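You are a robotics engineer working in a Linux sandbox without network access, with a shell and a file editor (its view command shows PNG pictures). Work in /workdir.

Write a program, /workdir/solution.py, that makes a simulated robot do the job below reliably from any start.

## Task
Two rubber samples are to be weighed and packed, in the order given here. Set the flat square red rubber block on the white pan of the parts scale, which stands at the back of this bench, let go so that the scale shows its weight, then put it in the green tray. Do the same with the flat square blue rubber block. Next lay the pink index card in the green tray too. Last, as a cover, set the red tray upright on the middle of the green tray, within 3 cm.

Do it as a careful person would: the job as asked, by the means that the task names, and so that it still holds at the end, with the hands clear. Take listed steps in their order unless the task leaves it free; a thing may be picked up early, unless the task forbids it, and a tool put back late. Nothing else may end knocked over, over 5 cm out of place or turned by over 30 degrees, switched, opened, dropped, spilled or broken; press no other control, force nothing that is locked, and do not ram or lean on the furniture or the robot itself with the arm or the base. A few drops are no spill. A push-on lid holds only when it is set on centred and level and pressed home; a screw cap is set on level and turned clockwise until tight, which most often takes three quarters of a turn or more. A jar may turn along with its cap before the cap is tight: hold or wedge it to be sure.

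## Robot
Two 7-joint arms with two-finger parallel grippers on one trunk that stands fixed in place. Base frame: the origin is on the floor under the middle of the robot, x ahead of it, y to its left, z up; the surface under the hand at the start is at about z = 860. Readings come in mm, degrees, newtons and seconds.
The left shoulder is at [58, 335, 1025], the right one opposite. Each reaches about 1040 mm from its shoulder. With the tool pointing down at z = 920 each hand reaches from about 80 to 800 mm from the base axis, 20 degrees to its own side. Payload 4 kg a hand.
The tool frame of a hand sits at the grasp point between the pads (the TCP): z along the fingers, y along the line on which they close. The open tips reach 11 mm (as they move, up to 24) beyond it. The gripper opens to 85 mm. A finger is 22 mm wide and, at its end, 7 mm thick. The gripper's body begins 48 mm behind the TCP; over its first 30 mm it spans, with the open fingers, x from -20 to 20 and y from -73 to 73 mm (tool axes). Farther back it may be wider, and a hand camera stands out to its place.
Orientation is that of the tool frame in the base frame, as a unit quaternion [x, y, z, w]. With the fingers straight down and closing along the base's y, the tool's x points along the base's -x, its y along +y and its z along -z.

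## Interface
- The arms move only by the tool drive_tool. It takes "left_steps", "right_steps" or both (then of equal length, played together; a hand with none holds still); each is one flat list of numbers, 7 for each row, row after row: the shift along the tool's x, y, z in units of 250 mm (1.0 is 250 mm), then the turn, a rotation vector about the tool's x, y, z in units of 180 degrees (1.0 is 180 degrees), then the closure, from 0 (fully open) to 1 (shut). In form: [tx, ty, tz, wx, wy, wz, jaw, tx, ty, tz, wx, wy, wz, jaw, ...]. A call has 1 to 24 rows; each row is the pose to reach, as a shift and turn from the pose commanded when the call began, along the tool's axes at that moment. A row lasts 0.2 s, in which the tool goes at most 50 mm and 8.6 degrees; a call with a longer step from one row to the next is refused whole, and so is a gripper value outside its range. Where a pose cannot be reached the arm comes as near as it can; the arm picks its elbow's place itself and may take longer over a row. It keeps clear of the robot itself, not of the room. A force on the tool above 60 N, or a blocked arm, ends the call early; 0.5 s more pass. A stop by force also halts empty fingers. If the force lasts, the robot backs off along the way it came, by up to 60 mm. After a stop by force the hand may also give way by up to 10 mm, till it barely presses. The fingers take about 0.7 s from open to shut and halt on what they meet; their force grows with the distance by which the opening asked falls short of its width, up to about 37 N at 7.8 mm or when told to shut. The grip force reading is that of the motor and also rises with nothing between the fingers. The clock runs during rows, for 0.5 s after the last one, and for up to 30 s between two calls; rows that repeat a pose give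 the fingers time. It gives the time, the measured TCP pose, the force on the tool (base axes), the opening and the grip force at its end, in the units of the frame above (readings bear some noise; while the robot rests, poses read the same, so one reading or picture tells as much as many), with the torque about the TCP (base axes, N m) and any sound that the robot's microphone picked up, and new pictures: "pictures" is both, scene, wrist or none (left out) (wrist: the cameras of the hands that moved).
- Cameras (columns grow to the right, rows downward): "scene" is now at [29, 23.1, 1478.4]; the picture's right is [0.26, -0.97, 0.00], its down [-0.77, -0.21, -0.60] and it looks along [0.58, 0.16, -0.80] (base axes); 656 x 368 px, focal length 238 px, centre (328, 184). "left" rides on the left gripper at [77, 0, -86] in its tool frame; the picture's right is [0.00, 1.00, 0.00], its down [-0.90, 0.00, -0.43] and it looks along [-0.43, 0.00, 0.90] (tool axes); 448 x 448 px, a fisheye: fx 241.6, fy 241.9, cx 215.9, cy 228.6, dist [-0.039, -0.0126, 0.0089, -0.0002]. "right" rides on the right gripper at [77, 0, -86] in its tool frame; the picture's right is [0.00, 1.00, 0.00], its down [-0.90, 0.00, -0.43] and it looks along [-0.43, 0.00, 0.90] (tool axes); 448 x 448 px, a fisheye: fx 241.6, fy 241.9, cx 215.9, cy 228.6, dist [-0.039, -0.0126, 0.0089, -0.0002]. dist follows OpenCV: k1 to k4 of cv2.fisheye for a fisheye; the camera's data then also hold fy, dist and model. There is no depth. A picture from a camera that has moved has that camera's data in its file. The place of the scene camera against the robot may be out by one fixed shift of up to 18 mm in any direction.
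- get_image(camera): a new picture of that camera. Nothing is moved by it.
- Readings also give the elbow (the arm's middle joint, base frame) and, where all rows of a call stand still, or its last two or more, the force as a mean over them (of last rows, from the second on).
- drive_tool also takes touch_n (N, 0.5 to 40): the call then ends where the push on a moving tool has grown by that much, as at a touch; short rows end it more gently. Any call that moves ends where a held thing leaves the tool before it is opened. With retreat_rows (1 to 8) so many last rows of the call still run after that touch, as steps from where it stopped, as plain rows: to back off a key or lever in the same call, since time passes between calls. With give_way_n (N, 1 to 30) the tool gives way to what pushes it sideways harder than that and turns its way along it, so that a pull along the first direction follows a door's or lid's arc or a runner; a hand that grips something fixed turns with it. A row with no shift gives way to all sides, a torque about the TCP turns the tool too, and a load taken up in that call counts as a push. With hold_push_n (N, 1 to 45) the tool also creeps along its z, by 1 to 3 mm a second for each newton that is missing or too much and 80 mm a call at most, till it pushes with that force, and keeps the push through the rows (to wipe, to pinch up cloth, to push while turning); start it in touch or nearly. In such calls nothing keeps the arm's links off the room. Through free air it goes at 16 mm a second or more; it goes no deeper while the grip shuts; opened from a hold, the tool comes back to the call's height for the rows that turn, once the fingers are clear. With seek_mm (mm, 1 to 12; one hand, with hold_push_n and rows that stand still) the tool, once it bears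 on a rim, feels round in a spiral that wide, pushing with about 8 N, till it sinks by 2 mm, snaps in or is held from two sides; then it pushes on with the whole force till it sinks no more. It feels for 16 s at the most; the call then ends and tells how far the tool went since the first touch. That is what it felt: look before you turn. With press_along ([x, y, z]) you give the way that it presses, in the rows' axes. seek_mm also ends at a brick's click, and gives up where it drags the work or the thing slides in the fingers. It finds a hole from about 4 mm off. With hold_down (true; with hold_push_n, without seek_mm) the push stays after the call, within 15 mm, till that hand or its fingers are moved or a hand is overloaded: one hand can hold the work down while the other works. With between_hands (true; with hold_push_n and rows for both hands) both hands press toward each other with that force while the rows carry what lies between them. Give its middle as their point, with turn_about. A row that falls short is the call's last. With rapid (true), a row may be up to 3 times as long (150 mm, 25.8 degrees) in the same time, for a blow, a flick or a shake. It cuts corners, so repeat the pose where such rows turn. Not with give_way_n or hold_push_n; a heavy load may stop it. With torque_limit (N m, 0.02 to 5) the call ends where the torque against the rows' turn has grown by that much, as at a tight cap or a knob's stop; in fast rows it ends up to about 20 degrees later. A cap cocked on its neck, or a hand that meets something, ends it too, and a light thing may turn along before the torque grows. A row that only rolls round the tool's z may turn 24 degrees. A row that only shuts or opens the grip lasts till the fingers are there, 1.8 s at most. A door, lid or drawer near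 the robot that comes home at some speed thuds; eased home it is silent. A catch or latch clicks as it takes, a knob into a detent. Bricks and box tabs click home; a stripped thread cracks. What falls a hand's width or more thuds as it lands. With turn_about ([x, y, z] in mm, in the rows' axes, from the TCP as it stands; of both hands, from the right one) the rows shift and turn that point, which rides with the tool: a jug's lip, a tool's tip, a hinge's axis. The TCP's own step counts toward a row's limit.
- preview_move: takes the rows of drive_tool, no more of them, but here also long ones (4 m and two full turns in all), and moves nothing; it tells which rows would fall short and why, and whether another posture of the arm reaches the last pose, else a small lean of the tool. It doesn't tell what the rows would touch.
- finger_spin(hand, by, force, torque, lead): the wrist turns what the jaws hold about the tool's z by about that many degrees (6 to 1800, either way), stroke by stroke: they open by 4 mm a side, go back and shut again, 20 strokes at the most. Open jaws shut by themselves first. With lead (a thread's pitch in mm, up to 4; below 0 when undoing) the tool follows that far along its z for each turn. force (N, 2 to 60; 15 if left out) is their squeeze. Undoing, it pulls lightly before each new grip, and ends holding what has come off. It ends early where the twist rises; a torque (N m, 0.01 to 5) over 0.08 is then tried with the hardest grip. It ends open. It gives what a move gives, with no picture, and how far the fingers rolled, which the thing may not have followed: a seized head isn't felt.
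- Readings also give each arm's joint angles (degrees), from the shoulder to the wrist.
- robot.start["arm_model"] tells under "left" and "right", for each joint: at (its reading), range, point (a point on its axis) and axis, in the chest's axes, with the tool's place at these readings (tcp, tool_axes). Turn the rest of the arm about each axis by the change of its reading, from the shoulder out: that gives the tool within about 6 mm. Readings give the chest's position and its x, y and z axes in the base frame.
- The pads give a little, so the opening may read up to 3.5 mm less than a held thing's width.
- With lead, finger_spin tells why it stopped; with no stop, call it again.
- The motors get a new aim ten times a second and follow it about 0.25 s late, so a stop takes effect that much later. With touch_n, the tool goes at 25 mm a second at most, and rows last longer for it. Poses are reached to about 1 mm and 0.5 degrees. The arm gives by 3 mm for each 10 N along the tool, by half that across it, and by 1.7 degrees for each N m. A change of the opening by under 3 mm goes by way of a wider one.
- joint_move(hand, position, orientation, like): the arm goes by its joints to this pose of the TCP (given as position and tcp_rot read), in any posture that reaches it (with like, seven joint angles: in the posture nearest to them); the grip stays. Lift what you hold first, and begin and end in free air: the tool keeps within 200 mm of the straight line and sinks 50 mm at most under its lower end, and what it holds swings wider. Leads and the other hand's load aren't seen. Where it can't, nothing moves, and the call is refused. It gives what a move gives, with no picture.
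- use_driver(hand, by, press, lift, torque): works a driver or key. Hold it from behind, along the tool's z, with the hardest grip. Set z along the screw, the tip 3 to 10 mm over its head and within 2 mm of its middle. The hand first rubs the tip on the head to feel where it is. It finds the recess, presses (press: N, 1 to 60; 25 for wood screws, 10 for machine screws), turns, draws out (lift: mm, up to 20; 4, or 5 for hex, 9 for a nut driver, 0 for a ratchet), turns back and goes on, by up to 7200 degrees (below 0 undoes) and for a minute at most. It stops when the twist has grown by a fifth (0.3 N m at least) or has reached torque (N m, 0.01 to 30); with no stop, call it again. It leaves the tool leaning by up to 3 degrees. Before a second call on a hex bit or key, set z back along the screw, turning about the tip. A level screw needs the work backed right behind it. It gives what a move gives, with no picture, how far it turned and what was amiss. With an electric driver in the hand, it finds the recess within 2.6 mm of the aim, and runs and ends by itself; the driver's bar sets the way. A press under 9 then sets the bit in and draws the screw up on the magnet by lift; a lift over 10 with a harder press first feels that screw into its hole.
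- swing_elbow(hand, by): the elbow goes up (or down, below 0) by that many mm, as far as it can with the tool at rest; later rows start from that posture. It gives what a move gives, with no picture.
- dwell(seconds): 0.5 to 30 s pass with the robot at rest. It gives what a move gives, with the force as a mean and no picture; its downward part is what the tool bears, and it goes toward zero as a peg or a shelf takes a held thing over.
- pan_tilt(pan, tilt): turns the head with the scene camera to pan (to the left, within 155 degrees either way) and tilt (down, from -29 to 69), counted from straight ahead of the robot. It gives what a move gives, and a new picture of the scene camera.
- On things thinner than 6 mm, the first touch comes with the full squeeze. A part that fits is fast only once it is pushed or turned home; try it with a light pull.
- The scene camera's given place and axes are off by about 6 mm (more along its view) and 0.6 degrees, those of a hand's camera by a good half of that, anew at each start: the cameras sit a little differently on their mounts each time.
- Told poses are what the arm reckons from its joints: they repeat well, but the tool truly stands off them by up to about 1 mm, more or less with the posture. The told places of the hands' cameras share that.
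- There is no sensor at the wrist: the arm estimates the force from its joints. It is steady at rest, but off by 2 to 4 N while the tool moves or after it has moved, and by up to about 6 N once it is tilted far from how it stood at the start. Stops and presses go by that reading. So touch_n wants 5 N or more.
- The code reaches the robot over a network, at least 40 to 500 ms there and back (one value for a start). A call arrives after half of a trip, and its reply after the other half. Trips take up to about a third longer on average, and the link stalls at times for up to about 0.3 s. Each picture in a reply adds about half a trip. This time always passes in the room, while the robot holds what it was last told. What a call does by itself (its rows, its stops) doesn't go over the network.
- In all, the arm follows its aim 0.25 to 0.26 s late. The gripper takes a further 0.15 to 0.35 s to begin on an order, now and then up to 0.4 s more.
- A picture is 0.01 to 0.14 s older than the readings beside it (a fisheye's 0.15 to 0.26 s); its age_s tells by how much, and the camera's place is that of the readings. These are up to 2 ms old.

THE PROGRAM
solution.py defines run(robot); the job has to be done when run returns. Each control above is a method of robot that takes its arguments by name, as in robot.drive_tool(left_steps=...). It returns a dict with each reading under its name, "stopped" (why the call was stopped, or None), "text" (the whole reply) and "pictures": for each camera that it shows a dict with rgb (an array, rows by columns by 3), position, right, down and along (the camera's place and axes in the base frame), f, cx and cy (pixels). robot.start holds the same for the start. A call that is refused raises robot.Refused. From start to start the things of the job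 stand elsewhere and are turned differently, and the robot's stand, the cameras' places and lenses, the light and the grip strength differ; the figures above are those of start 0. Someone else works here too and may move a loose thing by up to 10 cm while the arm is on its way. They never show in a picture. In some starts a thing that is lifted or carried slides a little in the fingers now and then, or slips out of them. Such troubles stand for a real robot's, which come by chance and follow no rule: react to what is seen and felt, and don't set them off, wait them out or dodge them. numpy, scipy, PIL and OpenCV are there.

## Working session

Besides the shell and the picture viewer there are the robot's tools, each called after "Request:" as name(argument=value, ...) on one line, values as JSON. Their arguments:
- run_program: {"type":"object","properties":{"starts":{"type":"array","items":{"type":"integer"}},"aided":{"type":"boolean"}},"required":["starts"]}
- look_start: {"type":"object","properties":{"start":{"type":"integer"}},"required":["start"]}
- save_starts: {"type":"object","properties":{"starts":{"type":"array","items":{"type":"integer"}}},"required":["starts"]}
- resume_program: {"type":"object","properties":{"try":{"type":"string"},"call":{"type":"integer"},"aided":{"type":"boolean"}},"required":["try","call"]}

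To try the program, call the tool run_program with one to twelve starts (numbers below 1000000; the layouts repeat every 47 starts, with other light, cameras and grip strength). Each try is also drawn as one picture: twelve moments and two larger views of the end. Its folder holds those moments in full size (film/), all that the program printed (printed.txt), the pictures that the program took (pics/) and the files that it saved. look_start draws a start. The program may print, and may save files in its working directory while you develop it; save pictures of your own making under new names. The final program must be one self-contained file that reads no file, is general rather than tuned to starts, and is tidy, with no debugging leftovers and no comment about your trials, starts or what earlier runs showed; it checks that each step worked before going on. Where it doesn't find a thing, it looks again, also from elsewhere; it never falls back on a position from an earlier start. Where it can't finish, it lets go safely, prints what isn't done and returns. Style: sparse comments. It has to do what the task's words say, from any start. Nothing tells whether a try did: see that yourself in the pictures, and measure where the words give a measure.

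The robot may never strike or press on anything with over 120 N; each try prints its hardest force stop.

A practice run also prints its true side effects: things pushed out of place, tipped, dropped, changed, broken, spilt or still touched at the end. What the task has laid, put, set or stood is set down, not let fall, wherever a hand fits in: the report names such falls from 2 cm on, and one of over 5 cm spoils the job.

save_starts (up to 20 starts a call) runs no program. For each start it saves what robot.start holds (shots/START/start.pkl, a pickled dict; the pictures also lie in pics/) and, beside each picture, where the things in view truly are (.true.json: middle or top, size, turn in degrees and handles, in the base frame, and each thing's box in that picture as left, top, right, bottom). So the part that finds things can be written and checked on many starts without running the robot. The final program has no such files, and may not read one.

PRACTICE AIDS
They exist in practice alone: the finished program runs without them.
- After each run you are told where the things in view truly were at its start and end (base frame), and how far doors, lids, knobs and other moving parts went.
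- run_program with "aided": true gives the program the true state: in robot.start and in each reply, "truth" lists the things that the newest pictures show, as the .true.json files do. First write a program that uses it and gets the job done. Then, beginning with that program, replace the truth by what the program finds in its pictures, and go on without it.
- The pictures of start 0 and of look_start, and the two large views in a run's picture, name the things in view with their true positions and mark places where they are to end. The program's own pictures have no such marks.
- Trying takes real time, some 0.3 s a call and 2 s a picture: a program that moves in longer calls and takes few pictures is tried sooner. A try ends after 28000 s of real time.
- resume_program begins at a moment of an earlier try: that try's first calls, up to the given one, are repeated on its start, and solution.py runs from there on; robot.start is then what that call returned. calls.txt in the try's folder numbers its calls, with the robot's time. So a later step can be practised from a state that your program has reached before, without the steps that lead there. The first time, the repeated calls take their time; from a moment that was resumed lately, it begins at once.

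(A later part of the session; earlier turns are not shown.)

```bash
cd /workdir && cat dev/p1_see.py
```

```text
# ---------------------------------------------------------------- shapes

def box_corners(low, high):
    return np.array(list(itertools.product(*zip(low, high))), float)


def box_points(low, high, spacing):
    """Points spread over the surface of a box."""
    axes = [np.linspace(a, b, 1 + math.ceil((b - a) / spacing)) for a, b in zip(low, high)]
    points = np.stack(np.meshgrid(*axes), -1).reshape(-1, 3)
    return points[(np.isclose(points, low) | np.isclose(points, high)).any(1)]


def box_distance(points, low, high):
    beyond = np.maximum(np.asarray(low) - points, points - np.asarray(high))
    return norm(np.maximum(beyond, 0)) + np.minimum(beyond.max(-1), 0)


def tip_reach(opening):
    """How far the fingertips stand out beyond the TCP."""
    return math.sqrt(57.15 ** 2 - (opening / 2 - 5) ** 2) - 32.1


def finger_boxes(opening):
    """Boxes round one finger and its linkage, in the tool's frame."""
    y, z = opening / 2, tip_reach(opening)
    return [((-11, y, z - 14), (11, y + 7.5, z)),
            ((-11, y, z - 26), (11, y + 11, z - 14)),
            ((-13, y, z - 38), (13, y + 16, z - 26)),
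            ((-18, y * 0.8, z - 60), (18, y + 31, z - 38)),
            ((-20, 0, -100), (20, 62 + y / 4, z - 60))]


def hand_boxes(opening):
    finger = finger_boxes(opening)
    mirrored = [((a[0], -b[1], a[2]), (b[0], -a[1], b[2])) for a, b in finger]
    palm, camera, wrist = ((-36, -40, -150), (36, 40, -66)), ((35, -24, -130), (102, 24, -68)), \
        ((-47, -47, -300), (82, 47, -150))
    return finger + mirrored + [palm, camera, wrist]


class Thing:
    """A box-shaped part of the job. Its frame sits in the middle of its underside, x along its length."""

    def __init__(self, name, colour, size, corner=0.0, wall=0.0):
        self.name, self.colour, self.size, self.wall = name, colour, np.array(size, float), wall
        self.low, self.high = self.size * (-0.5, -0.5, 0), self.size * (0.5, 0.5, 1)
        self.middle = self.size * (0, 0, 0.5)
        self.period = 90.0 if size[0] == size[1] else 180.0
        angles = np.radians(np.arange(4)[:, None] * 90 + (np.array([0, 45, 90]) if corner else 45)).ravel()
        signs = np.repeat([[1, 1], [-1, 1], [-1, -1], [1, -1]], len(angles) // 4, 0)
        ring = signs * (self.high[:2] - corner) + corner * np.column_stack([np.cos(angles), np.sin(angles)])
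        foot = 3.5 if size[2] > 5 else 0  # the lowest part of a side is lost in its own shadow
        self.vertices = np.array([[x, y, z] for z in (foot, size[2]) for x, y in ring])
        self.points = box_points(self.low, self.high, 16)
        self.pose = None

    def distance(self, points, T=None):
        local = apply(inverse(self.pose if T is None else T), points)
        distance = box_distance(local, self.low, self.high)
        if self.wall:
            hollow = box_distance(local, self.low + self.wall, self.high + (-self.wall, -self.wall, 500))
            distance = np.maximum(distance, -hollow)
        return distance


# ---------------------------------------------------------------- seeing

HUES = {"red": (-18, 16, 0.24), "blue": (200, 240, 0.26), "green": (95, 175, 0.14), "yellow": (44, 78, 0.12)}
CHANNEL_MIXES = {"red": (1, -0.5, -0.5), "blue": (-0.7, -0.3, 1), "green": (-0.6, 1, -0.4), "pink": (0.9, -1, 0.7)}


def small_motion(x):
    return pose(x[:3], turn=x[3:])


class View:
    """A picture and its camera. Colours are scaled so that the bench is (1, 1, 1)."""

    def __init__(self, picture, correction, tool=None, opening=FULL_OPENING):
        self.picture, self.correction = picture, correction
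        self.told = np.eye(4)
        self.told[:3] = np.column_stack([picture[k] for k in ("right", "down", "along", "position")])
        self.told[:3, :3] = Rotation.from_matrix(self.told[:3, :3]).as_matrix()
        self.focal = np.array([picture["f"], picture.get("fy", picture["f"])])
        self.centre = np.array([picture["cx"], picture["cy"]])
        self.distortion = picture.get("dist")
        self.raw = np.asarray(picture["rgb"], np.float32)
        self.shape = self.raw.shape[:2]
        self.blocked = self.blind_parts(tool, opening)
        self.white = self.bench_colour()
        self.image = self.raw / self.white
        self.hsv = cv2.cvtColor(cv2.GaussianBlur(self.image, (0, 0), 0.8), cv2.COLOR_RGB2HSV)
        self.masks = {}

    @property
    def camera(self):
        return self.told @ small_motion(self.correction)

    def project(self, points, camera=None):
        camera = self.camera if camera is None else camera
        local = (points - camera[:3, 3]) @ camera[:3, :3]
        off_axis = np.maximum(norm(local[..., :2]), 1e-9)
        angle = np.minimum(np.arctan2(off_axis, local[..., 2]), 1.45)
        radius = np.tan(angle) if self.distortion is None else self.distort(angle)
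        return local[..., :2] * (radius / off_axis)[..., None] * self.focal + self.centre

    def distort(self, angle):
        return angle * (1 + sum(k * angle ** (2 * i + 2) for i, k in enumerate(self.distortion)))

    def on_plane(self, pixels, height):
        """Where the rays through the pixels meet a level plane."""
        offset = (np.asarray(pixels, float) - self.centre) / self.focal
        radius = np.maximum(norm(offset), 1e-9)
        angles = np.linspace(0, 1.45, 300)
        angle = np.arctan(radius) if self.distortion is None else np.interp(radius, self.distort(angles), angles)
        rays = np.concatenate([offset * (np.sin(angle) / radius)[..., None], np.cos(angle)[..., None]], -1)
        camera = self.camera
        rays = rays @ camera[:3, :3].T
        return camera[:3, 3] + rays * ((height - camera[2, 3]) / np.minimum(rays[..., 2], -0.02))[..., None]

    def sample(self, layer, pixels, outside=0, smooth=False):
        return ndimage.map_coordinates(layer, [pixels[..., 1], pixels[..., 0]], order=int(smooth), cval=outside)

    def pixels_per_mm(self, point):
        return self.focal[0] / norm(point - self.camera[:3, 3])

    def silhouette(self, points):
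        mask = np.zeros(self.shape, np.uint8)
        cv2.fillConvexPoly(mask, cv2.convexHull(self.project(points).round().astype(np.int32)), 1)
        return mask > 0

    def blind_parts(self, tool, opening):
        blocked = np.zeros(self.shape, bool)
        if self.distortion is not None:
            blocked |= ndimage.binary_opening(self.raw.max(2) < 14, iterations=3)
        if tool is not None and self.distortion is None:
            for box in hand_boxes(opening):
                blocked |= self.silhouette(apply(tool, box_corners(*box)))
        elif tool is not None:
            hand = np.zeros(self.shape, bool)
            for low, high in hand_boxes(opening)[:-2]:
                cuts = np.linspace(low[1], high[1], 5)
                for a, b in zip(cuts, cuts[1:]):
                    hand |= self.silhouette(apply(tool, box_corners((low[0], a, low[2]), (high[0], b, high[2]))))
            dark = self.raw.max(2) < 75
            blocked |= ndimage.binary_erosion(hand, iterations=8, border_value=1)
            blocked |= ndimage.binary_dilation(hand, iterations=10) & ndimage.binary_closing(dark, iterations=3)
        return ndimage.binary_dilation(blocked, iterations=3)

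    def hide(self, thing, T):
        """Marks what a held thing covers as blind."""
        covered = np.zeros(self.shape, np.uint8)
        cv2.fillPoly(covered, [outline(self, thing, T)[1].round().astype(np.int32)], 1)
        self.blocked |= ndimage.binary_dilation(covered, iterations=4)
        self.masks = {}

    def bench_colour(self):
        pixels = np.stack(np.meshgrid(np.arange(0, self.shape[1], 3), np.arange(0, self.shape[0], 3)), -1)
        spots, colours = self.on_plane(pixels, BENCH), self.raw[::3, ::3]
        grey = (np.ptp(colours, axis=-1) < 0.22 * colours.max(-1)) & (colours.max(-1) > 70) & ~self.blocked[::3, ::3]
        near = grey & (np.abs(spots[..., 0] - 650) < 450) & (np.abs(spots[..., 1] - 70) < 230)
        colours = colours[near if near.sum() > 300 else grey]
        if len(colours) < 50:
            return np.full(3, 200, np.float32)
        brightness = colours.sum(1)
        colours = colours[brightness > 0.72 * np.percentile(brightness, 75)]
        greenish = colours[:, 1] / colours.sum(1)
        return np.median(colours[greenish >= np.percentile(greenish, 35)], 0).astype(np.float32)

    def mask(self, colour):
        if colour not in self.masks:
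            hue, saturation, value = np.moveaxis(self.hsv, 2, 0)
            if colour == "pink":
                red, green, blue = np.moveaxis(cv2.GaussianBlur(self.image, (0, 0), 1.0), 2, 0)
                magenta = (np.minimum(red, blue) - green > 0.022) & (value > 0.85)
                glaring = (np.maximum(red, blue) - green > 0.04) & (green > 1.0) & (self.raw.max(2) > 245) \
                    & (blue - green > -0.03)
                mask = (magenta | glaring) & (saturation < 0.34)
            else:
                lowest, highest, least = HUES[colour]
                mask = ((hue - lowest) % 360 < highest - lowest) & (saturation > least) & (saturation * value > 0.04)
            self.masks[colour] = (mask & ~self.blocked).astype(np.uint8)
        return self.masks[colour]

    def blobs(self, colour, least_pixels=8):
        mask = self.mask(colour)
        if colour == "pink":
            mask = cv2.morphologyEx(mask, cv2.MORPH_OPEN, np.ones((3, 3), np.uint8))
        mask = cv2.morphologyEx(mask, cv2.MORPH_CLOSE, np.ones((3, 3), np.uint8))
        contours, _ = cv2.findContours(mask, cv2.RETR_EXTERNAL, cv2.CHAIN_APPROX_NONE)
        return [c[:, 0].astype(float) for c in contours if cv2.contourArea(c) >= least_pixels]


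def outline(view, thing, T):
    """Points on the thing's silhouette (in its own frame), their pixels, and outward normals in the picture."""
    origin, corners = view.camera[:3, 3], apply(T, thing.vertices)
    ahead = ((corners - origin) / norm(corners - origin)[:, None]).mean(0)
    across = np.linalg.svd(ahead[None])[2][1:]
    flat = (corners - origin) @ across.T / np.maximum((corners - origin) @ ahead, 1)[:, None]
    first = cv2.convexHull((flat * 1000).astype(np.float32), returnPoints=False)[:, 0]
    second = np.roll(first, -1)
    lengths = norm(view.project(corners[first]) - view.project(corners[second]))
    ends = np.concatenate([[0], np.cumsum(lengths + 1e-6)])
    count = int(np.clip(ends[-1] / 2, 24, 160))
    along = (np.arange(count) + 0.5) / count * ends[-1]
    edge = np.searchsorted(ends, along) - 1
    direction = thing.vertices[second[edge]] - thing.vertices[first[edge]]
    points = thing.vertices[first[edge]] + direction * ((along - ends[edge]) / np.diff(ends)[edge])[:, None]
    pixels = view.project(apply(T, points))
    tangents = view.project(apply(T, points + 0.01 * direction)) - pixels
    normals = tangents[:, ::-1] * (1, -1) / np.maximum(norm(tangents), 1e-9)[:, None]
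    normals *= np.sign(((pixels - pixels.mean(0)) * normals).sum())
    return points, pixels, normals


class Edges:
    """Where the border of the thing's colour really runs, near its silhouette at the pose T."""

    def __init__(self, view, thing, T, span):
        points, pixels, normals = outline(view, thing, T)
        scale = view.pixels_per_mm(T[:3, 3])
        reach = max(2.5, span * scale)
        steps = np.arange(-round(2 * reach) - 6, round(2 * reach) + 7) / 2
        lines = pixels[:, None] + steps[:, None] * normals[:, None]
        inside = view.sample(view.mask(thing.colour), lines) > 0
        blocked = view.sample(view.blocked.astype(np.uint8), lines, outside=1) > 0
        profile = view.sample(view.image @ np.float32(CHANNEL_MIXES[thing.colour]), lines, smooth=True)
        fall = -ndimage.gaussian_filter1d(profile, 1.5, axis=1, order=1)
        border = (inside[:, :-12] | inside[:, 2:-10]) & ~inside[:, 12:] & ~blocked[:, 12:] & ~blocked[:, :-12]
        score = border * fall[:, 6:-6] * np.exp(-0.5 * (steps[6:-6] / reach) ** 2)
        row, at = np.arange(len(points)), score.argmax(1) + 6
        before, peak, after = fall[row, at - 1], fall[row, at], fall[row, at + 1]
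        offset = steps[at] + np.clip((after - before) / np.maximum(4 * (2 * peak - before - after), 1e-6), -0.5, 0.5)
        found = score.max(1) > 0.004
        middle = len(steps) // 2
        self.view, self.total = view, len(points)
        self.visible = (~blocked[:, middle - 6:middle + 7].any(1) | found).sum()
        self.tolerance = 0.9 + 0.7 * scale
        self.points, self.normals = points[found], normals[found]
        self.pixels = (pixels + offset[:, None] * normals)[found]
        self.weights = np.where(self.points[:, 2] > thing.size[2] - 2.5, 1, 0.45)

    def errors(self, T, camera=None):
        offsets = self.view.project(apply(T, self.points), camera) - self.pixels
        return (offsets * self.normals).sum(1) * self.weights


def solve(errors, x, sigma, width, rounds=4):
    """Robust least squares with a zero-mean prior of spread sigma. Returns the solution and its spread."""
    x, free = np.array(x, float), np.flatnonzero(sigma)
    prior, steps = np.diag(1 / np.asarray(sigma, float)[free] ** 2), 0.01 * np.eye(len(x))[free]
    for _ in range(rounds):
        e = errors(x)
        J = np.column_stack([(errors(x + step) - e) / 0.01 for step in steps])
        weighted = J.T / (1 + (e / width) ** 2) / width ** 2
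        covariance = np.linalg.inv(weighted @ J + prior)
        x[free] -= covariance @ (weighted @ e + prior @ x[free])
    spread = np.zeros(len(x))
    spread[free] = np.sqrt(np.diag(covariance))
    return x, spread


FLAT = (60, 60, 0, 0, 0, 40)


class Sighting:
    """The thing's model fitted to the views, from a guess; sigma is the freedom along and about the given axes."""

    def __init__(self, views, thing, guess, sigma=FLAT, spans=(25, 12, 5, 3), axes=np.eye(3)):
        pivot = np.eye(4)
        pivot[:3, :3], pivot[:3, 3] = axes, apply(guess, thing.middle)
        local = inverse(pivot) @ guess

        def placed(x):
            return pivot @ small_motion(x) @ local

        x = np.zeros(6)
        for span in spans:
            self.edges = [Edges(view, thing, placed(x), span) for view in views]
            width = max(0.8, span * views[-1].pixels_per_mm(pivot[:3, 3]) / 4)
            x, self.spread = solve(lambda x: np.concatenate([e.errors(placed(x)) for e in self.edges]), x, sigma, width)
        self.pose = placed(x)
        agreeing = sum((np.abs(e.errors(self.pose)) < e.tolerance).sum() for e in self.edges)
        visible = sum(e.visible for e in self.edges)
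        self.support = agreeing / max(visible, 1)
        self.coverage = agreeing / sum(e.total for e in self.edges)
        self.score = self.support * self.coverage
        self.uncertainty = max(self.spread[:3].max(), math.radians(self.spread[3:].max()) * thing.size[0] / 2)

    def good(self, uncertainty=2.5, coverage=0.5):
        return self.support > 0.72 and self.coverage > coverage and self.uncertainty < uncertainty


def in_work_area(point):
    return 120 < point[0] < 1120 and -480 < point[1] < 420


def sightings(view, thing, height=BENCH):
    """Fits of the thing, lying flat at that height, to each blob of its colour; the best comes first."""
    found = []
    for contour in view.blobs(thing.colour):
        spots = view.on_plane(contour, height + thing.size[2] * 0.6)
        (x, y), sides, yaw = cv2.minAreaRect(spots[:, :2].astype(np.float32))
        if not in_work_area((x, y)) or not 0.25 < np.prod(sides) / np.prod(thing.size[:2]) < 3.5:
            continue
        fits = [Sighting([view], thing, pose((x, y, height), yaw + turn))
                for turn in np.arange(0, thing.period, 45)]
        found.append(max(fits, key=lambda s: s.score))
    return sorted(found, key=lambda s: -s.score)


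def calibrate(correction, seen):
    """The correction of a camera's mount that makes its (view, thing, pose) sightings agree best."""
    things = list(dict.fromkeys(thing for _, thing, _ in seen))
    centres = {t: np.median([T[:3, 3] for _, thing, T in seen if thing is t], 0) for t in things}
    seen = [(view, thing, T) for view, thing, T in seen if norm(T[:3, 3] - centres[thing]) < 16]
    if len(seen) < 4:
        return correction
    base = {thing: T for _, thing, T in seen}
    edges = [(thing, Edges(view, thing, T @ pose(yaw=turns * thing.period), 3)) for view, thing, T in seen
             for turns in [round(float(yaw_of(base[thing]) - yaw_of(T)) / thing.period)]]

    def errors(x):
        mount = small_motion(x[:6])
        poses = {thing: shifted(T @ pose(yaw=turn), (dx, dy, 0))
                 for (thing, T), (dx, dy, turn) in zip(base.items(), x[6:].reshape(-1, 3))}
        return np.concatenate([e.errors(poses[thing], e.view.told @ mount) for thing, e in edges])

    x = np.concatenate([correction, np.zeros(3 * len(base))])
    for width in 6, 2, 0.8:
        x, _ = solve(errors, x, [2, 2, 2, 0.25, 0.25, 0.25] + [50, 50, 30] * len(base), width)
    return x[:6]


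def align(views, things):
    """Corrects the mount of the views' camera so that things whose poses are known fall on their outlines."""
    correction = views[0].correction
    for span in (30, 15, 8, 5) if things else ():
        edges = [(thing, Edges(view, thing, thing.pose, span)) for view in views for thing in things]
        correction[:], _ = solve(
            lambda x: np.concatenate([e.errors(thing.pose, e.view.told @ small_motion(x)) for thing, e in edges]),
            correction, (12, 12, 12, 0.6, 0.6, 0.6), max(0.6, span / 12))


PAN_TOP, PAN_HALF = BENCH + 38, 83.0
BUTTON_HEIGHT, BUTTON_PITCH, TARE_TO_PAN = BENCH + 60, 53.0, (180.0, -68.0)
SCALE_BOXES = [((-90, -90, -38), (90, 90, 0)), ((-275, 50, -38), (-85, 90, 42)),
               ((-275, 10, -38), (-85, 50, 68)), ((-275, -90, -38), (-85, 10, 112))]


def find_pan(view):
    """Pose of the scale's pan from the row of controls beside it: blue button, yellow button, red switch."""
    def spots(colour, height, widest):
        for contour in view.blobs(colour, 3):
            outline_on_panel = view.on_plane(contour, height)[:, :2].astype(np.float32)
            centre, radius = cv2.minEnclosingCircle(outline_on_panel)
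            if 4 < radius < widest and in_work_area(centre):
                moments = cv2.moments(outline_on_panel)
                yield np.array([moments["m10"], moments["m01"]]) / moments["m00"]

    switches = list(spots("red", BUTTON_HEIGHT + 6, 24))
    for hold, tare in itertools.product(spots("blue", BUTTON_HEIGHT, 16), spots("yellow", BUTTON_HEIGHT, 16)):
        row = tare - hold
        if abs(norm(row) - BUTTON_PITCH) < 7 and any(norm(tare + row - s) < 18 for s in switches):
            return pose((*tare, PAN_TOP), math.degrees(math.atan2(row[1], row[0]))) @ pose((*TARE_TO_PAN, 0))
    return None


class Clutter:
    """Heights of whatever stands on the bench: space is free where views saw bare bench behind it."""

    CELL = 8.0
    CORNER = np.array([80.0, -520.0])
    EDGE_YS = np.arange(120, 500, 2.0)

    def __init__(self):
        xs, self.ys = (np.arange(n) * self.CELL + start for n, start in zip((135, 130), self.CORNER))
        self.voxels = np.stack(np.meshgrid(xs, self.ys, BENCH + np.arange(5, 130, 10.0), indexing="ij"), -1)
        self.seen, self.bare = np.zeros((2, *self.voxels.shape[:3]), int)
        self.cleared = np.zeros(self.voxels.shape[:2], bool)
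        self.edge_votes = np.zeros(len(self.EDGE_YS) - 1)

    @staticmethod
    def bare_pixels(view):
        slope = np.hypot(*np.gradient(np.log(cv2.GaussianBlur(view.image.mean(2), (0, 0), 1.1) + 0.05)))
        hue, saturation, value = np.moveaxis(view.hsv, 2, 0)
        stain = (hue > 44) & (hue < 70) & (value > 0.9)
        plain = (slope < 0.022) & ((saturation < 0.16) & (value > 0.62) & (value < 1.17) | stain) & ~view.blocked
        labels, count = ndimage.label(ndimage.binary_erosion(plain, iterations=3))
        rows, columns = np.nonzero(labels)
        distances = norm(view.on_plane(np.column_stack([columns, rows]), BENCH) - view.camera[:3, 3])
        areas = np.bincount(labels[rows, columns], (distances / view.focal[0]) ** 2, count + 1)
        return ndimage.binary_dilation((areas > 7000)[labels], iterations=4) & plain

    def add(self, view):
        pixels = view.project(self.voxels)
        self.bare += view.sample(self.bare_pixels(view), pixels)
        self.seen += view.sample(~view.blocked & (view.hsv[..., 1] < 0.16) & (view.hsv[..., 2] > 0.85), pixels)

    def add_edge(self, view):
        """Collects evidence for where the light bench gives way to the darker floor on the left."""
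        strip = np.stack(np.meshgrid(np.arange(280, 900, 8.0), self.EDGE_YS, [BENCH], indexing="ij"), -1)[:, :, 0]
        pixels = view.project(strip)
        usable = view.sample(~view.blocked & (view.hsv[..., 1] < 0.16), pixels) & (strip[..., 1] > view.camera[1, 3])
        falls = -np.diff(view.sample(view.hsv[..., 2], pixels, smooth=True), axis=1)
        self.edge_votes += (np.clip(falls, -0.1, 0.1) * (usable[:, 1:] & usable[:, :-1])).sum(0)

    @property
    def left_edge(self):
        return self.EDGE_YS[ndimage.gaussian_filter1d(self.edge_votes, 1).argmax()] + 1

    def heights(self):
        solid = self.bare <= 0.3 * self.seen
        footing = solid[:, :, 0] & solid[:, :, 1] & ~self.cleared & (self.ys < self.left_edge - 30)
        footing = ndimage.binary_opening(footing, np.ones((3, 3)))
        columns = ndimage.grey_closing(solid.astype(np.uint8), size=(1, 1, 5))
        return BENCH + ndimage.grey_opening(np.cumprod(columns, 2).sum(2) * 10.0 * footing, size=(2, 2))

    def cells(self, points):
        cells = np.round((points[..., :2] - self.CORNER) / self.CELL).astype(int)
        return tuple(np.moveaxis(np.clip(cells, 0, np.array(self.cleared.shape) - 1), -1, 0))
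```

```bash
cd /workdir && cat dev/p2_search.py dev/p3_arm.py
```

```text
# ---------------------------------------------------------------- things that lie anyhow

BOX_SIGNS = box_corners((-1, -1, -1), (1, 1, 1))
BOX_EDGES = np.array([(a, b) for a, b in itertools.combinations(range(8), 2) if b - a in (1, 2, 4) and not a & (b - a)])
EDGE_FACES = BOX_SIGNS[BOX_EDGES].mean(1)


class Chart:
    """A view redrawn from above at 1 px per mm round a spot, with the strength of its edges in each direction."""

    HALF, DIRECTIONS = 170, 12

    def __init__(self, view, thing, spot, lookalikes=()):
        self.thing, self.eye = thing, view.camera[:3, 3]
        self.origin = np.array([spot[0] - self.HALF, spot[1] - self.HALF, BENCH + 20])
        span = np.arange(2 * self.HALF + 1)
        pixels = view.project(self.origin + np.stack(np.meshgrid(span, span, [0]), -1)[:, :, 0]).astype(np.float32)
        self.blind = view.sample(view.blocked.astype(np.uint8), pixels, outside=1) > 0
        self.colour = ndimage.binary_dilation(view.sample(view.mask(thing.colour), pixels) > 0, iterations=2)
        image = cv2.GaussianBlur(np.log(cv2.remap(view.image, pixels, None, cv2.INTER_LINEAR) + 0.15), (0, 0), 0.8)
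        gy, gx = np.gradient(image, axis=(0, 1))
        known = self.blind.astype(np.uint8)
        for other in lookalikes:
            for low, high in (other.low, other.high), (other.low + other.wall, other.high - (other.wall, other.wall, 0)):
                for a, b in self.project(apply(other.pose, box_corners(low, high)))[BOX_EDGES].round().astype(int):
                    cv2.line(known, tuple(a.tolist()), tuple(b.tolist()), 1, 5)
        self.layers = []
        for angle in np.arange(self.DIRECTIONS) * np.pi / self.DIRECTIONS:
            across = norm(gy * math.cos(angle) - gx * math.sin(angle))
            along = norm(gx * math.cos(angle) + gy * math.sin(angle))
            sharp = np.maximum(across - along - 0.7 * cv2.GaussianBlur(across, (0, 0), 3), 0)
            self.layers.append(np.where(known, 0.15, sharp / (sharp + 0.03)).astype(np.float32))
        self.soften(0)

    def soften(self, slack):
        disc = cv2.getStructuringElement(cv2.MORPH_ELLIPSE, (2 * int(slack) + 1,) * 2)
        self.strength = np.array([cv2.GaussianBlur(cv2.dilate(layer, disc), (0, 0), 0.5 + slack * 0.7)
                                  for layer in self.layers])

    def project(self, points):
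        rays = points - self.eye
        scale = (self.origin[2] - self.eye[2]) / np.minimum(rays[..., 2:], -1)
        return self.eye[:2] - self.origin[:2] + rays[..., :2] * scale

    def index(self, spots):
        spots = np.clip(spots + 0.5, 0, 2 * self.HALF).astype(int)
        return spots[..., 1], spots[..., 0]

    def scores(self, middles, turns):
        """For each pose: how strong the visible edges are, times how well the colour fills the shape."""
        half = self.thing.size / 2
        corners = self.project(middles[:, None] + (BOX_SIGNS * half) @ np.swapaxes(turns, 1, 2))
        eye = np.einsum("ni,nij->nj", self.eye - middles, turns)
        facing = (eye[:, None] * EDGE_FACES > half).sum(-1)
        start, run = corners[:, BOX_EDGES[:, 0]], np.diff(corners[:, BOX_EDGES], axis=2)[:, :, 0]
        spots = start[:, :, None] + run[:, :, None] * np.linspace(0.1, 0.9, 5)[:, None]
        direction = np.round(np.arctan2(run[..., 1], run[..., 0]) * self.DIRECTIONS / np.pi).astype(int)
        weights = np.array([0, 1, 0.4, 0])[facing] * norm(run)
        strength = self.strength[(direction[..., None] % self.DIRECTIONS, *self.index(spots))].mean(-1)
        inner = self.index(0.75 * spots[:, :, ::2] + 0.25 * corners.mean(1)[:, None, None])
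        fill = (self.colour | self.blind)[inner].mean((1, 2))
        return (strength * weights).sum(1) / (weights.sum(1) + 1e-6) * fill ** 2


def refine(charts, middles, turns, slacks, rng):
    """Lets the best of many poses climb toward better agreement with the charts. Returns the winner and its score."""
    thing = charts[0].thing
    for slack in slacks:
        for chart in charts:
            chart.soften(slack)
        scores = np.mean([np.concatenate([chart.scores(m, t) for m, t in zip(np.array_split(middles, 10),
                                                                          np.array_split(turns, 10))])
                          for chart in charts], 0)
        best = np.argsort(-scores)[:int(12 + 40 * slack)]
        middles, turns, scores = middles[best], turns[best], scores[best]
        count, tries = len(best), int(60 / (1 + slack))
        for _ in range(6):
            noise = rng.normal(size=(count * tries, 6)) * (0.4 + slack * 0.7) * rng.uniform(0.3, 1.5, (count * tries, 1))
            moved = np.repeat(middles, tries, 0) + noise[:, :3]
            turned = Rotation.from_rotvec(noise[:, 3:] * 2.5 / thing.size[0]).as_matrix() @ np.repeat(turns, tries, 0)
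            trial = np.mean([chart.scores(moved, turned) for chart in charts], 0)
            pick = trial.reshape(count, tries).argmax(1) + np.arange(count) * tries
            better = trial[pick] > scores
            middles[better], turns[better], scores[better] = moved[pick][better], turned[pick][better], trial[pick][better]
    T = np.eye(4)
    T[:3, :3] = turns[scores.argmax()]
    return shifted(T, middles[scores.argmax()] - T[:3, :3] @ thing.middle), scores.max()


def search(charts, floor, rng, count=50000):
    """The pose of a thing, resting anyhow on floor(points), that best fits the charts; and its score."""
    thing, first = charts[0].thing, charts[0]
    span = np.arange(50, 2 * Chart.HALF - 50, 3)
    cells = (first.origin + np.stack(np.meshgrid(span, span, np.arange(-20, 45, 5)), -1)).reshape(-1, 3)
    spots = [chart.index(chart.project(cells)) for chart in charts]
    coloured = np.array([chart.colour[at] for chart, at in zip(charts, spots)])
    cells = cells[(coloured | [chart.blind[at] for chart, at in zip(charts, spots)]).all(0) & (coloured.sum(0) > 1)]
    if len(cells) == 0:
        return None, 0.0
    steepest = 90 if thing.size[0] < 50 else 60
    pitch = np.clip(rng.uniform(-0.6, 1.4 if steepest == 90 else 1, count), 0, 1) * steepest
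    angles = np.column_stack([rng.uniform(0, 360, count), pitch, rng.integers(0, 4, count) * 90.0])
    angles[::4, 2] = rng.uniform(0, 360, len(angles[::4]))
    turns = Rotation.from_euler("ZXZ", angles, degrees=True).as_matrix()
    middles = cells[rng.integers(0, len(cells), count)] + rng.uniform(-1.5, 1.5, (count, 3))
    resting = floor(middles) + np.abs(turns[:, 2]) @ thing.size / 2
    middles[:, 2] = np.where(rng.random(count) < 0.7, resting, np.maximum(resting, middles[:, 2]))
    return refine(charts, middles, turns, (4, 2, 1, 0), rng)


def label_contrast(views, block, T):
    """How much paler the palest spot of the block's upper face is than the face, in the view that shows it best."""
    face = apply(T, box_points((-15, -15, block.size[2]), (15, 15, block.size[2] + 0.01), 1.5))
    contrasts = []
    for view in views:
        ray, pixels = view.camera[:3, 3] - face.mean(0), view.project(face)
        saturation = view.sample(view.hsv[..., 1], pixels, smooth=True)
        if ray @ T[:3, 2] > 0.3 * norm(ray) and not view.sample(view.blocked, pixels, outside=1).any():
            contrasts.append((ray @ T[:3, 2] / norm(ray) ** 2, 1 - np.percentile(saturation, 2) / np.median(saturation)))
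    return max(contrasts, default=(0, 0))
# ---------------------------------------------------------------- motion

def measured_pose(reply, side):
    T = np.eye(4)
    T[:3, :3] = Rotation.from_quat(reply[side + "_tcp_rot"]).as_matrix()
    T[:3, 3] = reply[side + "_position"]
    return T


def rows_for(origin, poses, closure):
    steps = inverse(origin) @ np.asarray(poses)
    turns = Rotation.from_matrix(steps[:, :3, :3]).as_rotvec(degrees=True)
    return np.column_stack([steps[:, :3, 3] / 250, turns / 180, np.full(len(steps), closure)]).ravel().tolist()


def interpolate(a, b, step, turn=6.0):
    """Poses from tool coordinates a (left out) to b, in steps of at most step mm and turn degrees."""
    count = max(1, math.ceil(max(norm(b[:3] - a[:3]) / step, norm(b[3:] - a[3:]) / turn)))
    while True:
        poses = within_reach(tool_pose(np.linspace(a, b, count + 1)), FARTHEST + 3)
        if max(difference(A, B)[1] for A, B in zip(poses, poses[1:])) < 8:
            return poses[1:]
        count += 1 + count // 3


class Arm:
    def __init__(self, robot):
        self.robot = robot
        self.reply = robot.start
        self.closure = float(np.clip(1 - self.opening / FULL_OPENING, 0, 1))
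        self.heading = azimuth(self.pose) + 180 - self.reply["left_joint angles"][6]

    @property
    def pose(self):
        return measured_pose(self.reply, "left")

    @property
    def coordinates(self):
        return tool_coordinates(self.pose, self.heading)

    @property
    def opening(self):
        return self.reply["left_opening"]

    def drive(self, rows, **options):
        try:
            self.reply = self.robot.drive_tool(left_steps=rows, **options)
        except self.robot.Refused as refusal:
            raise Setback(f"a move was refused ({refusal})")
        return self.reply["stopped"]

    def path(self, waypoints, step, turn=6.0):
        """Poses from here through the waypoints, which are poses or tool coordinates."""
        stops = [self.coordinates] + [tool_coordinates(w) if w.ndim == 2 else w for w in waypoints]
        return np.concatenate([interpolate(a, b, step, turn) for a, b in zip(stops, stops[1:])])

    def move(self, *waypoints, step=40.0, turn=6.0, **options):
        """Goes through the waypoints; returns why the arm stopped on the way, or None."""
        poses = self.path(waypoints, step, turn)
        poses = np.concatenate([poses, poses[-1:], poses[-1:]])
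        for part in np.array_split(poses, math.ceil(len(poses) / 20)):
            stopped = self.drive(rows_for(self.pose, part, self.closure), **options)
            self.heading = tool_coordinates(self.pose, self.heading)[3]
            if stopped:
                return stopped
            distance, angle = difference(self.pose, part[-1])
            if distance > 8 or angle > 4:
                return "out of reach"
        return None

    def can_follow(self, *waypoints):
        poses = self.path(waypoints, 60.0, 12.0)
        poses = poses[np.unique(np.linspace(0, len(poses) - 1, 24).round().astype(int))]
        try:
            return "fall short" not in self.robot.preview_move(left_steps=rows_for(self.pose, poses, self.closure))["text"]
        except self.robot.Refused:
            return False

    def wait(self):
        return self.drive([0, 0, 0, 0, 0, 0, self.closure] * 3)

    def set_opening(self, width):
        self.closure = float(np.clip(1 - width / FULL_OPENING, 0, 1))
        for _ in range(3):
            if not self.wait():
                break

    def picture(self):
        """The hand camera's picture, taken once the arm has settled."""
        self.drive([0, 0, 0, 0, 0, 0, self.closure], pictures="wrist")
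        pictures = self.reply.get("pictures") or {}
        return pictures["left"] if "left" in pictures else self.robot.get_image(camera="left")["pictures"]["left"]

    def park_right_hand(self):
        start = tool_coordinates(measured_pose(self.reply, "right"), near=0.0)
        raised = np.array([start[0], start[1], max(start[2], 1150.0), start[3], 0, 0])
        for a, b in (start, raised), (raised, np.array([300.0, -580.0, 1200.0, -90.0, 0, 0])):
            poses = tool_pose(np.linspace(a, b, 2 + int(max(norm(b[:3] - a[:3]) / 30, norm(b[3:] - a[3:]) / 6))))
            self.reply = self.robot.drive_tool(right_steps=rows_for(poses[0], poses[1:25], 0.0))
```

```bash
cd /workdir && cat dev/p4_plan.py
```

```text
# ---------------------------------------------------------------- planning

UPPER_ARM, FOREARM = 421.0, 314.5
BLOCK_TILTS = (-35, -28, -20, -10, 0, 10, 17, 24, 30, 36, 42, 47, 52, 57, 61)


@functools.lru_cache(maxsize=None)
def hand_points(opening):
    """Points on the hand, less the very ends of the fingers, which work right above a surface."""
    points = np.concatenate([box_points(low, high, 12 if high[2] > -30 else 26) for low, high in hand_boxes(opening)])
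    points[:, 2] = np.minimum(points[:, 2], tip_reach(opening) - 5)
    return points[points[:, 2] > -230]


def posture_cost(T):
    """How awkward the poses are for the arm; infinite where it cannot take them."""
    offset = wrist_offset(T)
    distance = norm(offset)
    span = np.clip(distance, NEAREST, UPPER_ARM + FOREARM)
    slope = np.arctan2(offset[..., 2], norm(offset[..., :2])) - np.arccos(
        np.clip((span ** 2 + FOREARM ** 2 - UPPER_ARM ** 2) / (2 * span * FOREARM), -1, 1))
    outward = offset[..., :2] / norm(offset[..., :2])[..., None]
    bend = np.degrees(np.arccos(np.clip(
        (T[..., :2, 2] * outward).sum(-1) * np.cos(slope) + T[..., 2, 2] * np.sin(slope), -1, 1)))
    roll = np.abs(tool_coordinates(T)[..., 3] - azimuth(T) - 180)
    cost = (roll / 90) ** 2 + (np.maximum(roll - 115, 0) / 12) ** 2 + (tilt_of(T) / 30) ** 2 \
        + (np.maximum(distance - 705, 0) / 20) ** 2 + (np.maximum(320 - distance, 0) / 25) ** 2 \
        + (np.maximum(22 - bend, 0) / 6) ** 2
    return np.where((distance < NEAREST) | (distance > FARTHEST + 0.5) | (bend > 113) | (roll > 150), np.inf, cost)


# Tool poses in the thing's frame before and after the fingers close; a flush grasp has the fingertips on the bench.
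Grasp = collections.namedtuple("Grasp", "before after width opening cost flush", defaults=[False])


def pinch(tips, closing, tilt, width):
    """The tool pose whose fingers close along that line and end at that point, leant about the line by tilt."""
    up = upward(closing)
    ahead, c, s = np.cross(up, closing), math.cos(math.radians(tilt)), math.sin(math.radians(tilt))
    T = np.eye(4)
    T[:3, :3] = np.column_stack([c * ahead + s * up, closing, s * ahead - c * up])
    return shifted(T, tips + 9 * s * ahead + 11 * abs(s) * up - tip_reach(width) * T[:3, 2])


def tray_grasps(tray):
    """Pinches on a wall."""
    for side, half in zip((0, 90, 180, 270), tuple(tray.high[1::-1]) * 2):
        for sign, tilt, along, opening in itertools.product((1, -1), (-12, 0, 12, 24, 34), (-25, 0, 25), (30, 18)):
            tips = np.array([along, half - tray.wall / 2, tray.size[2] - 25])
            T = pose(yaw=side) @ pinch(tips, np.array([0.0, sign, 0]), tilt, tray.wall)
            yield Grasp(T, T, tray.wall, opening, (side % 180 > 0) + (along / 12) ** 2 + (tilt / 20) ** 2 + (opening < 30))


def card_grasps(card):
    """Pinches across the width. Only a deep one is secure, and that needs room below the card."""
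    width = card.size[1]
    for closing in np.array([[0.0, 1, 0], [0, -1, 0]]):
        for tilt, along, depth in itertools.product((-10, 0, 10, 18), (-53, -40, -25, 0, 25, 40, 53), (12, 6)):
            T = pinch(np.array([along, 0, -depth]), closing, tilt, width)
            yield Grasp(T, T, width, FULL_OPENING, (along / 40) ** 2 + (tilt / 15) ** 2 + 12 * (depth < 12))
        for along in -25, -12, 0, 12, 25:
            T = pinch(np.array([along, 0, 0]), closing, 0, width)
            yield Grasp(T, T, width, FULL_OPENING, (along / 12) ** 2, True)


def block_grasps(block):
    """Pinches on two opposite faces, however the block lies. A skew one turns the block as the fingers close."""
    to_block, middle = inverse(block.pose), apply(block.pose, block.middle)
    room = middle[2] - apply(block.pose, block.points)[:, 2].min() - 2.5
    for axis, sign in itertools.product(range(3), (1, -1)):
        closing, width = sign * block.pose[:3, axis], block.size[axis]
        if abs(closing[2]) > 0.65:
            continue
        deepest = min(10, room - abs(closing[2]) * (width / 2 + 12))
        if block.level:
            skews = (-24, -18, -12, -6, 6, 12, 18, 24)
            styles = [(deepest, 0, 22, 0), (deepest, 0, 10, 2)] + [(deepest, s, 26, 1.5 * abs(s)) for s in skews]
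        else:
            styles = [(deepest - less, 0, spare, less / 2 + 2 * (spare < 20) + 8 * (axis == 2))
                      for less in (0, 8, 15, 21) for spare in (22, 10) if less < room + deepest - 5]
        for (depth, skew, spare, cost), tilt in itertools.product(styles, BLOCK_TILTS):
            before, after = (to_block @ pinch(middle - depth * upward(closing), line, tilt, width)
                             for line in (apply(pose(yaw=skew), closing), closing))
            yield Grasp(before, after, width, int(width + spare), cost)


def release_opening(width):
    return int(min(FULL_OPENING - 2, width + (9 if width > 30 else 22)))


class World:
    """What is known about the bench, and the choice of grasps and routes that follows from it."""

    def __init__(self, things):
        self.things = things
        self.pan = None
        self.clutter = Clutter()

    def lying(self):
        return [thing for thing in self.things if thing.pose is not None]

    def distances(self, points, things):
        result = [thing.distance(points) for thing in things]
        if self.pan is not None:
            local = apply(inverse(self.pan), points)
            result.append(np.min([box_distance(local, *box) for box in SCALE_BOXES], 0))
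        return result

    def floor(self, points):
        """The height at which something small would come to rest at each point."""
        def over(frame, half_size):
            return (np.abs(apply(inverse(frame), points)[..., :2]) < half_size).all(-1)

        levels = [BENCH + over(self.pan, PAN_HALF) * (PAN_TOP - BENCH)]
        levels += [over(thing.pose, thing.high[:2]) * (thing.pose[2, 3] + (thing.wall or thing.size[2]))
                   for thing in self.lying() if thing.level]
        return np.max(levels, 0)

    def height_map(self, margin=0, modelled=False):
        """Heights of the clutter, widened by margin cells, with or without the things that have models."""
        ground = self.clutter.voxels[:, :, 0]
        for distance in self.distances(ground, self.lying()):
            self.clutter.cleared |= ndimage.binary_fill_holes(distance < 22)
        heights = ndimage.maximum_filter(self.clutter.heights(), 1 + 2 * margin)
        if not modelled:
            return heights
        solids = [apply(thing.pose, box_points(thing.low, thing.high, 8)) for thing in self.lying()]
        if self.pan is not None:
            solids += [apply(self.pan, box_points(*box, 8)) for box in SCALE_BOXES]
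        tops = np.zeros(heights.shape)
        for points in solids:
            np.maximum.at(tops, self.clutter.cells(points), points[:, 2])
        return np.maximum(heights, ndimage.maximum_filter(tops, 3))

    def hazard_map(self):
        """How much harm a thing would do, or come to, if it fell at each spot."""
        hazards = np.minimum(self.height_map(2, modelled=True) - BENCH, 45) / 8 + (self.height_map(4) > BENCH + 20) * 5
        hazards[:, self.clutter.ys > self.clutter.left_edge - 45] = 15
        if self.pan is not None:
            local = apply(inverse(self.pan), self.clutter.voxels[:, :, 0])
            hazards[box_distance(local, *SCALE_BOXES[0]) < 10] = 1
            hazards[np.min([box_distance(local, *box) for box in SCALE_BOXES[1:]], 0) < 35] = 15
        return ndimage.uniform_filter(hazards, 3)

    def clear_spots(self, near, count=6):
        """Spots of bare bench with room round them, and their costs."""
        spots = self.clutter.voxels[:, :, 0, :2].reshape(-1, 2)
        room = ndimage.distance_transform_edt(self.hazard_map() < 0.1).ravel() * Clutter.CELL
        costs = (np.maximum(60 - room, 0) / 12) ** 2 + norm(spots - near) / 200 + (norm(spots - (560, 100)) / 150) ** 2
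        for _ in range(count):
            best = costs.argmin()
            yield spots[best], costs[best]
            costs = costs + 1000 * (norm(spots - spots[best]) < 60)

    def crowding(self, points, heights, without=None):
        """A cost for each set of points that grows as they near anything, and steeply once they are in it."""
        things = [thing for thing in self.lying() if thing is not without]
        off_bench = np.maximum(points[..., 2] - BENCH + 3, points[..., 1] - self.clutter.left_edge - 2)
        gaps = [d.min(-1) for d in self.distances(points, things) + [off_bench]]
        cost = sum((np.maximum(7 - gap, 0) / 3) ** 2 + 25 * np.maximum(1 - gap, 0) for gap in gaps)
        ground = heights[self.clutter.cells(points)]
        buried = (ground + 4 - points[..., 2]) * (ground > BENCH + 15)
        return cost + np.clip(buried.max(-1), 0, 30) / 4 + np.minimum((buried > 0).sum(-1), 60) / 5

    def placements(self, thing, tool, grip, targets, release, heights):
        """Tool poses that bring a thing, held at grip, to the targets, with their costs; the best comes first."""
        poses, costs = targets
        exact = poses @ inverse(grip)
        turn = tool_coordinates(exact)[:, 3] - tool_coordinates(tool)[3]
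        lean = np.maximum(norm(wrist_offset(exact)) - FARTHEST, 0) / 5
        costs = costs + (turn * thing.size[0] / 9000) ** 2 + (lean / (1.5 if thing.wall else 3)) ** 2
        costs = costs + 1000 * ((tilt_of(exact) > 63) | (exact[:, 2, 2] > 0))
        camera_drop = np.maximum(-exact[:, 2, 0] - 0.55, 0) * 100
        chosen = np.argsort(costs + camera_drop + np.minimum(posture_cost(exact), np.where(lean > 0, 8, np.inf)))[:24]
        tools = within_reach(exact[chosen])
        for _ in range(2):
            astray = apply(poses[chosen], thing.middle[None]) - apply(tools @ grip, thing.middle[None])
            astray[:, 0, 2] = poses[chosen, 2, 3] - apply(tools @ grip, thing.points)[..., 2].min(-1)
            tools = within_reach(shifted(tools, astray[:, 0]))
        costs = costs[chosen] + posture_cost(tools) + self.crowding(apply(tools, hand_points(release)), heights, thing)
        return [(costs[i], tools[i]) for i in np.argsort(costs) if costs[i] < 1000]

    def ranked_grasps(self, thing, grasps, targets):
        """Grasps that suit both the thing's place and its targets, with their costs."""
        tools = thing.pose @ np.array([grasp.before for grasp in grasps])
        costs = posture_cost(tools) + [grasp.cost for grasp in grasps]
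        heights = self.height_map()
        chosen = [i for i in np.argsort(costs)[:400] if np.isfinite(costs[i])]
        for i in chosen:
            costs[i] += self.crowding(apply(tools[i], hand_points(grasps[i].opening)), heights)
        ranked = []
        for i in sorted(chosen, key=costs.__getitem__)[:200]:
            if len(ranked) > 4 and costs[i] > min(cost for cost, _ in ranked):
                break
            grasp = grasps[i]
            options = self.placements(thing, tools[i], inverse(grasp.after), targets, release_opening(grasp.width), heights)
            if options:
                ranked.append((costs[i] + options[0][0], grasp))
        return ranked

    def route(self, start, goal, body, load, lowest):
        """Tool coordinates that take the body's points from start to goal, just above everything and above lowest.

        The way bends, and the turn comes early or late, so that a load stays low and over bare bench.
        """
        heights = np.maximum(self.height_map(2, modelled=True), lowest)
        hazards = self.hazard_map()
        sideways = np.array([start[1] - goal[1], goal[0] - start[0]])
        detours = (0, -50, 50, -110, 110, -190, 190) if norm(sideways) > 120 else (0,)
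        spread = np.linspace(0, 1, 2 + int(max(norm(sideways) / 22, norm(goal[3:] - start[3:]) / 5)))[:, None]
        ways = []
        for first, second, turning in itertools.product(detours, detours, (1, 0.5, 2)):
            if load is None and (first != second or turning != 1):
                continue
            track = start + spread * (goal - start)
            track[:, 3:] = start[3:] + spread ** turning * (goal - start)[3:]
            bulge = 6.75 * spread * (1 - spread) * (first * (1 - spread) + second * spread) * 0.6
            track[:, :2] += bulge * sideways / max(norm(sideways), 1)
            poses = within_reach(tool_pose(track))
            steps = norm(np.diff(track[:, :2], axis=0, prepend=track[:1, :2]))
            cost = steps.sum() + 1000 * (norm(wrist_offset(poses)).min() < NEAREST - 10) \
                + 10 * np.maximum(tilt_of(poses) - tilt_of(tool_pose(track)), 0).max() + 15 * (turning != 1)
            if load is not None:
                cost += (steps + 5) @ hazards[self.clutter.cells(apply(poses, load))].mean(-1)
            ways.append((cost, track, steps))
        best = None
        for cost, track, steps in sorted(ways, key=lambda way: way[0])[:25]:
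            track[:, 2] = min(start[2], goal[2])
            for _ in range(2):
                points = apply(within_reach(tool_pose(track)), body)
                track[:, 2] += np.maximum(heights[self.clutter.cells(points)] + 14 - points[..., 2], 0).max(-1)
            apart = np.abs(np.arange(len(track))[:, None] - np.arange(len(track)))
            floor = np.concatenate([[max(start[2], track[0, 2])], track[1:-1, 2], [max(goal[2], track[-1, 2])]])
            track[:, 2] = (floor - 14 * np.maximum(apart - 1, 0)).max(1)
            cost += (steps + 5) @ (track[:, 2] - BENCH) / (150 if load is None else 30)
            if best is None or cost < best[0]:
                best = cost, track
        return best[1]
```

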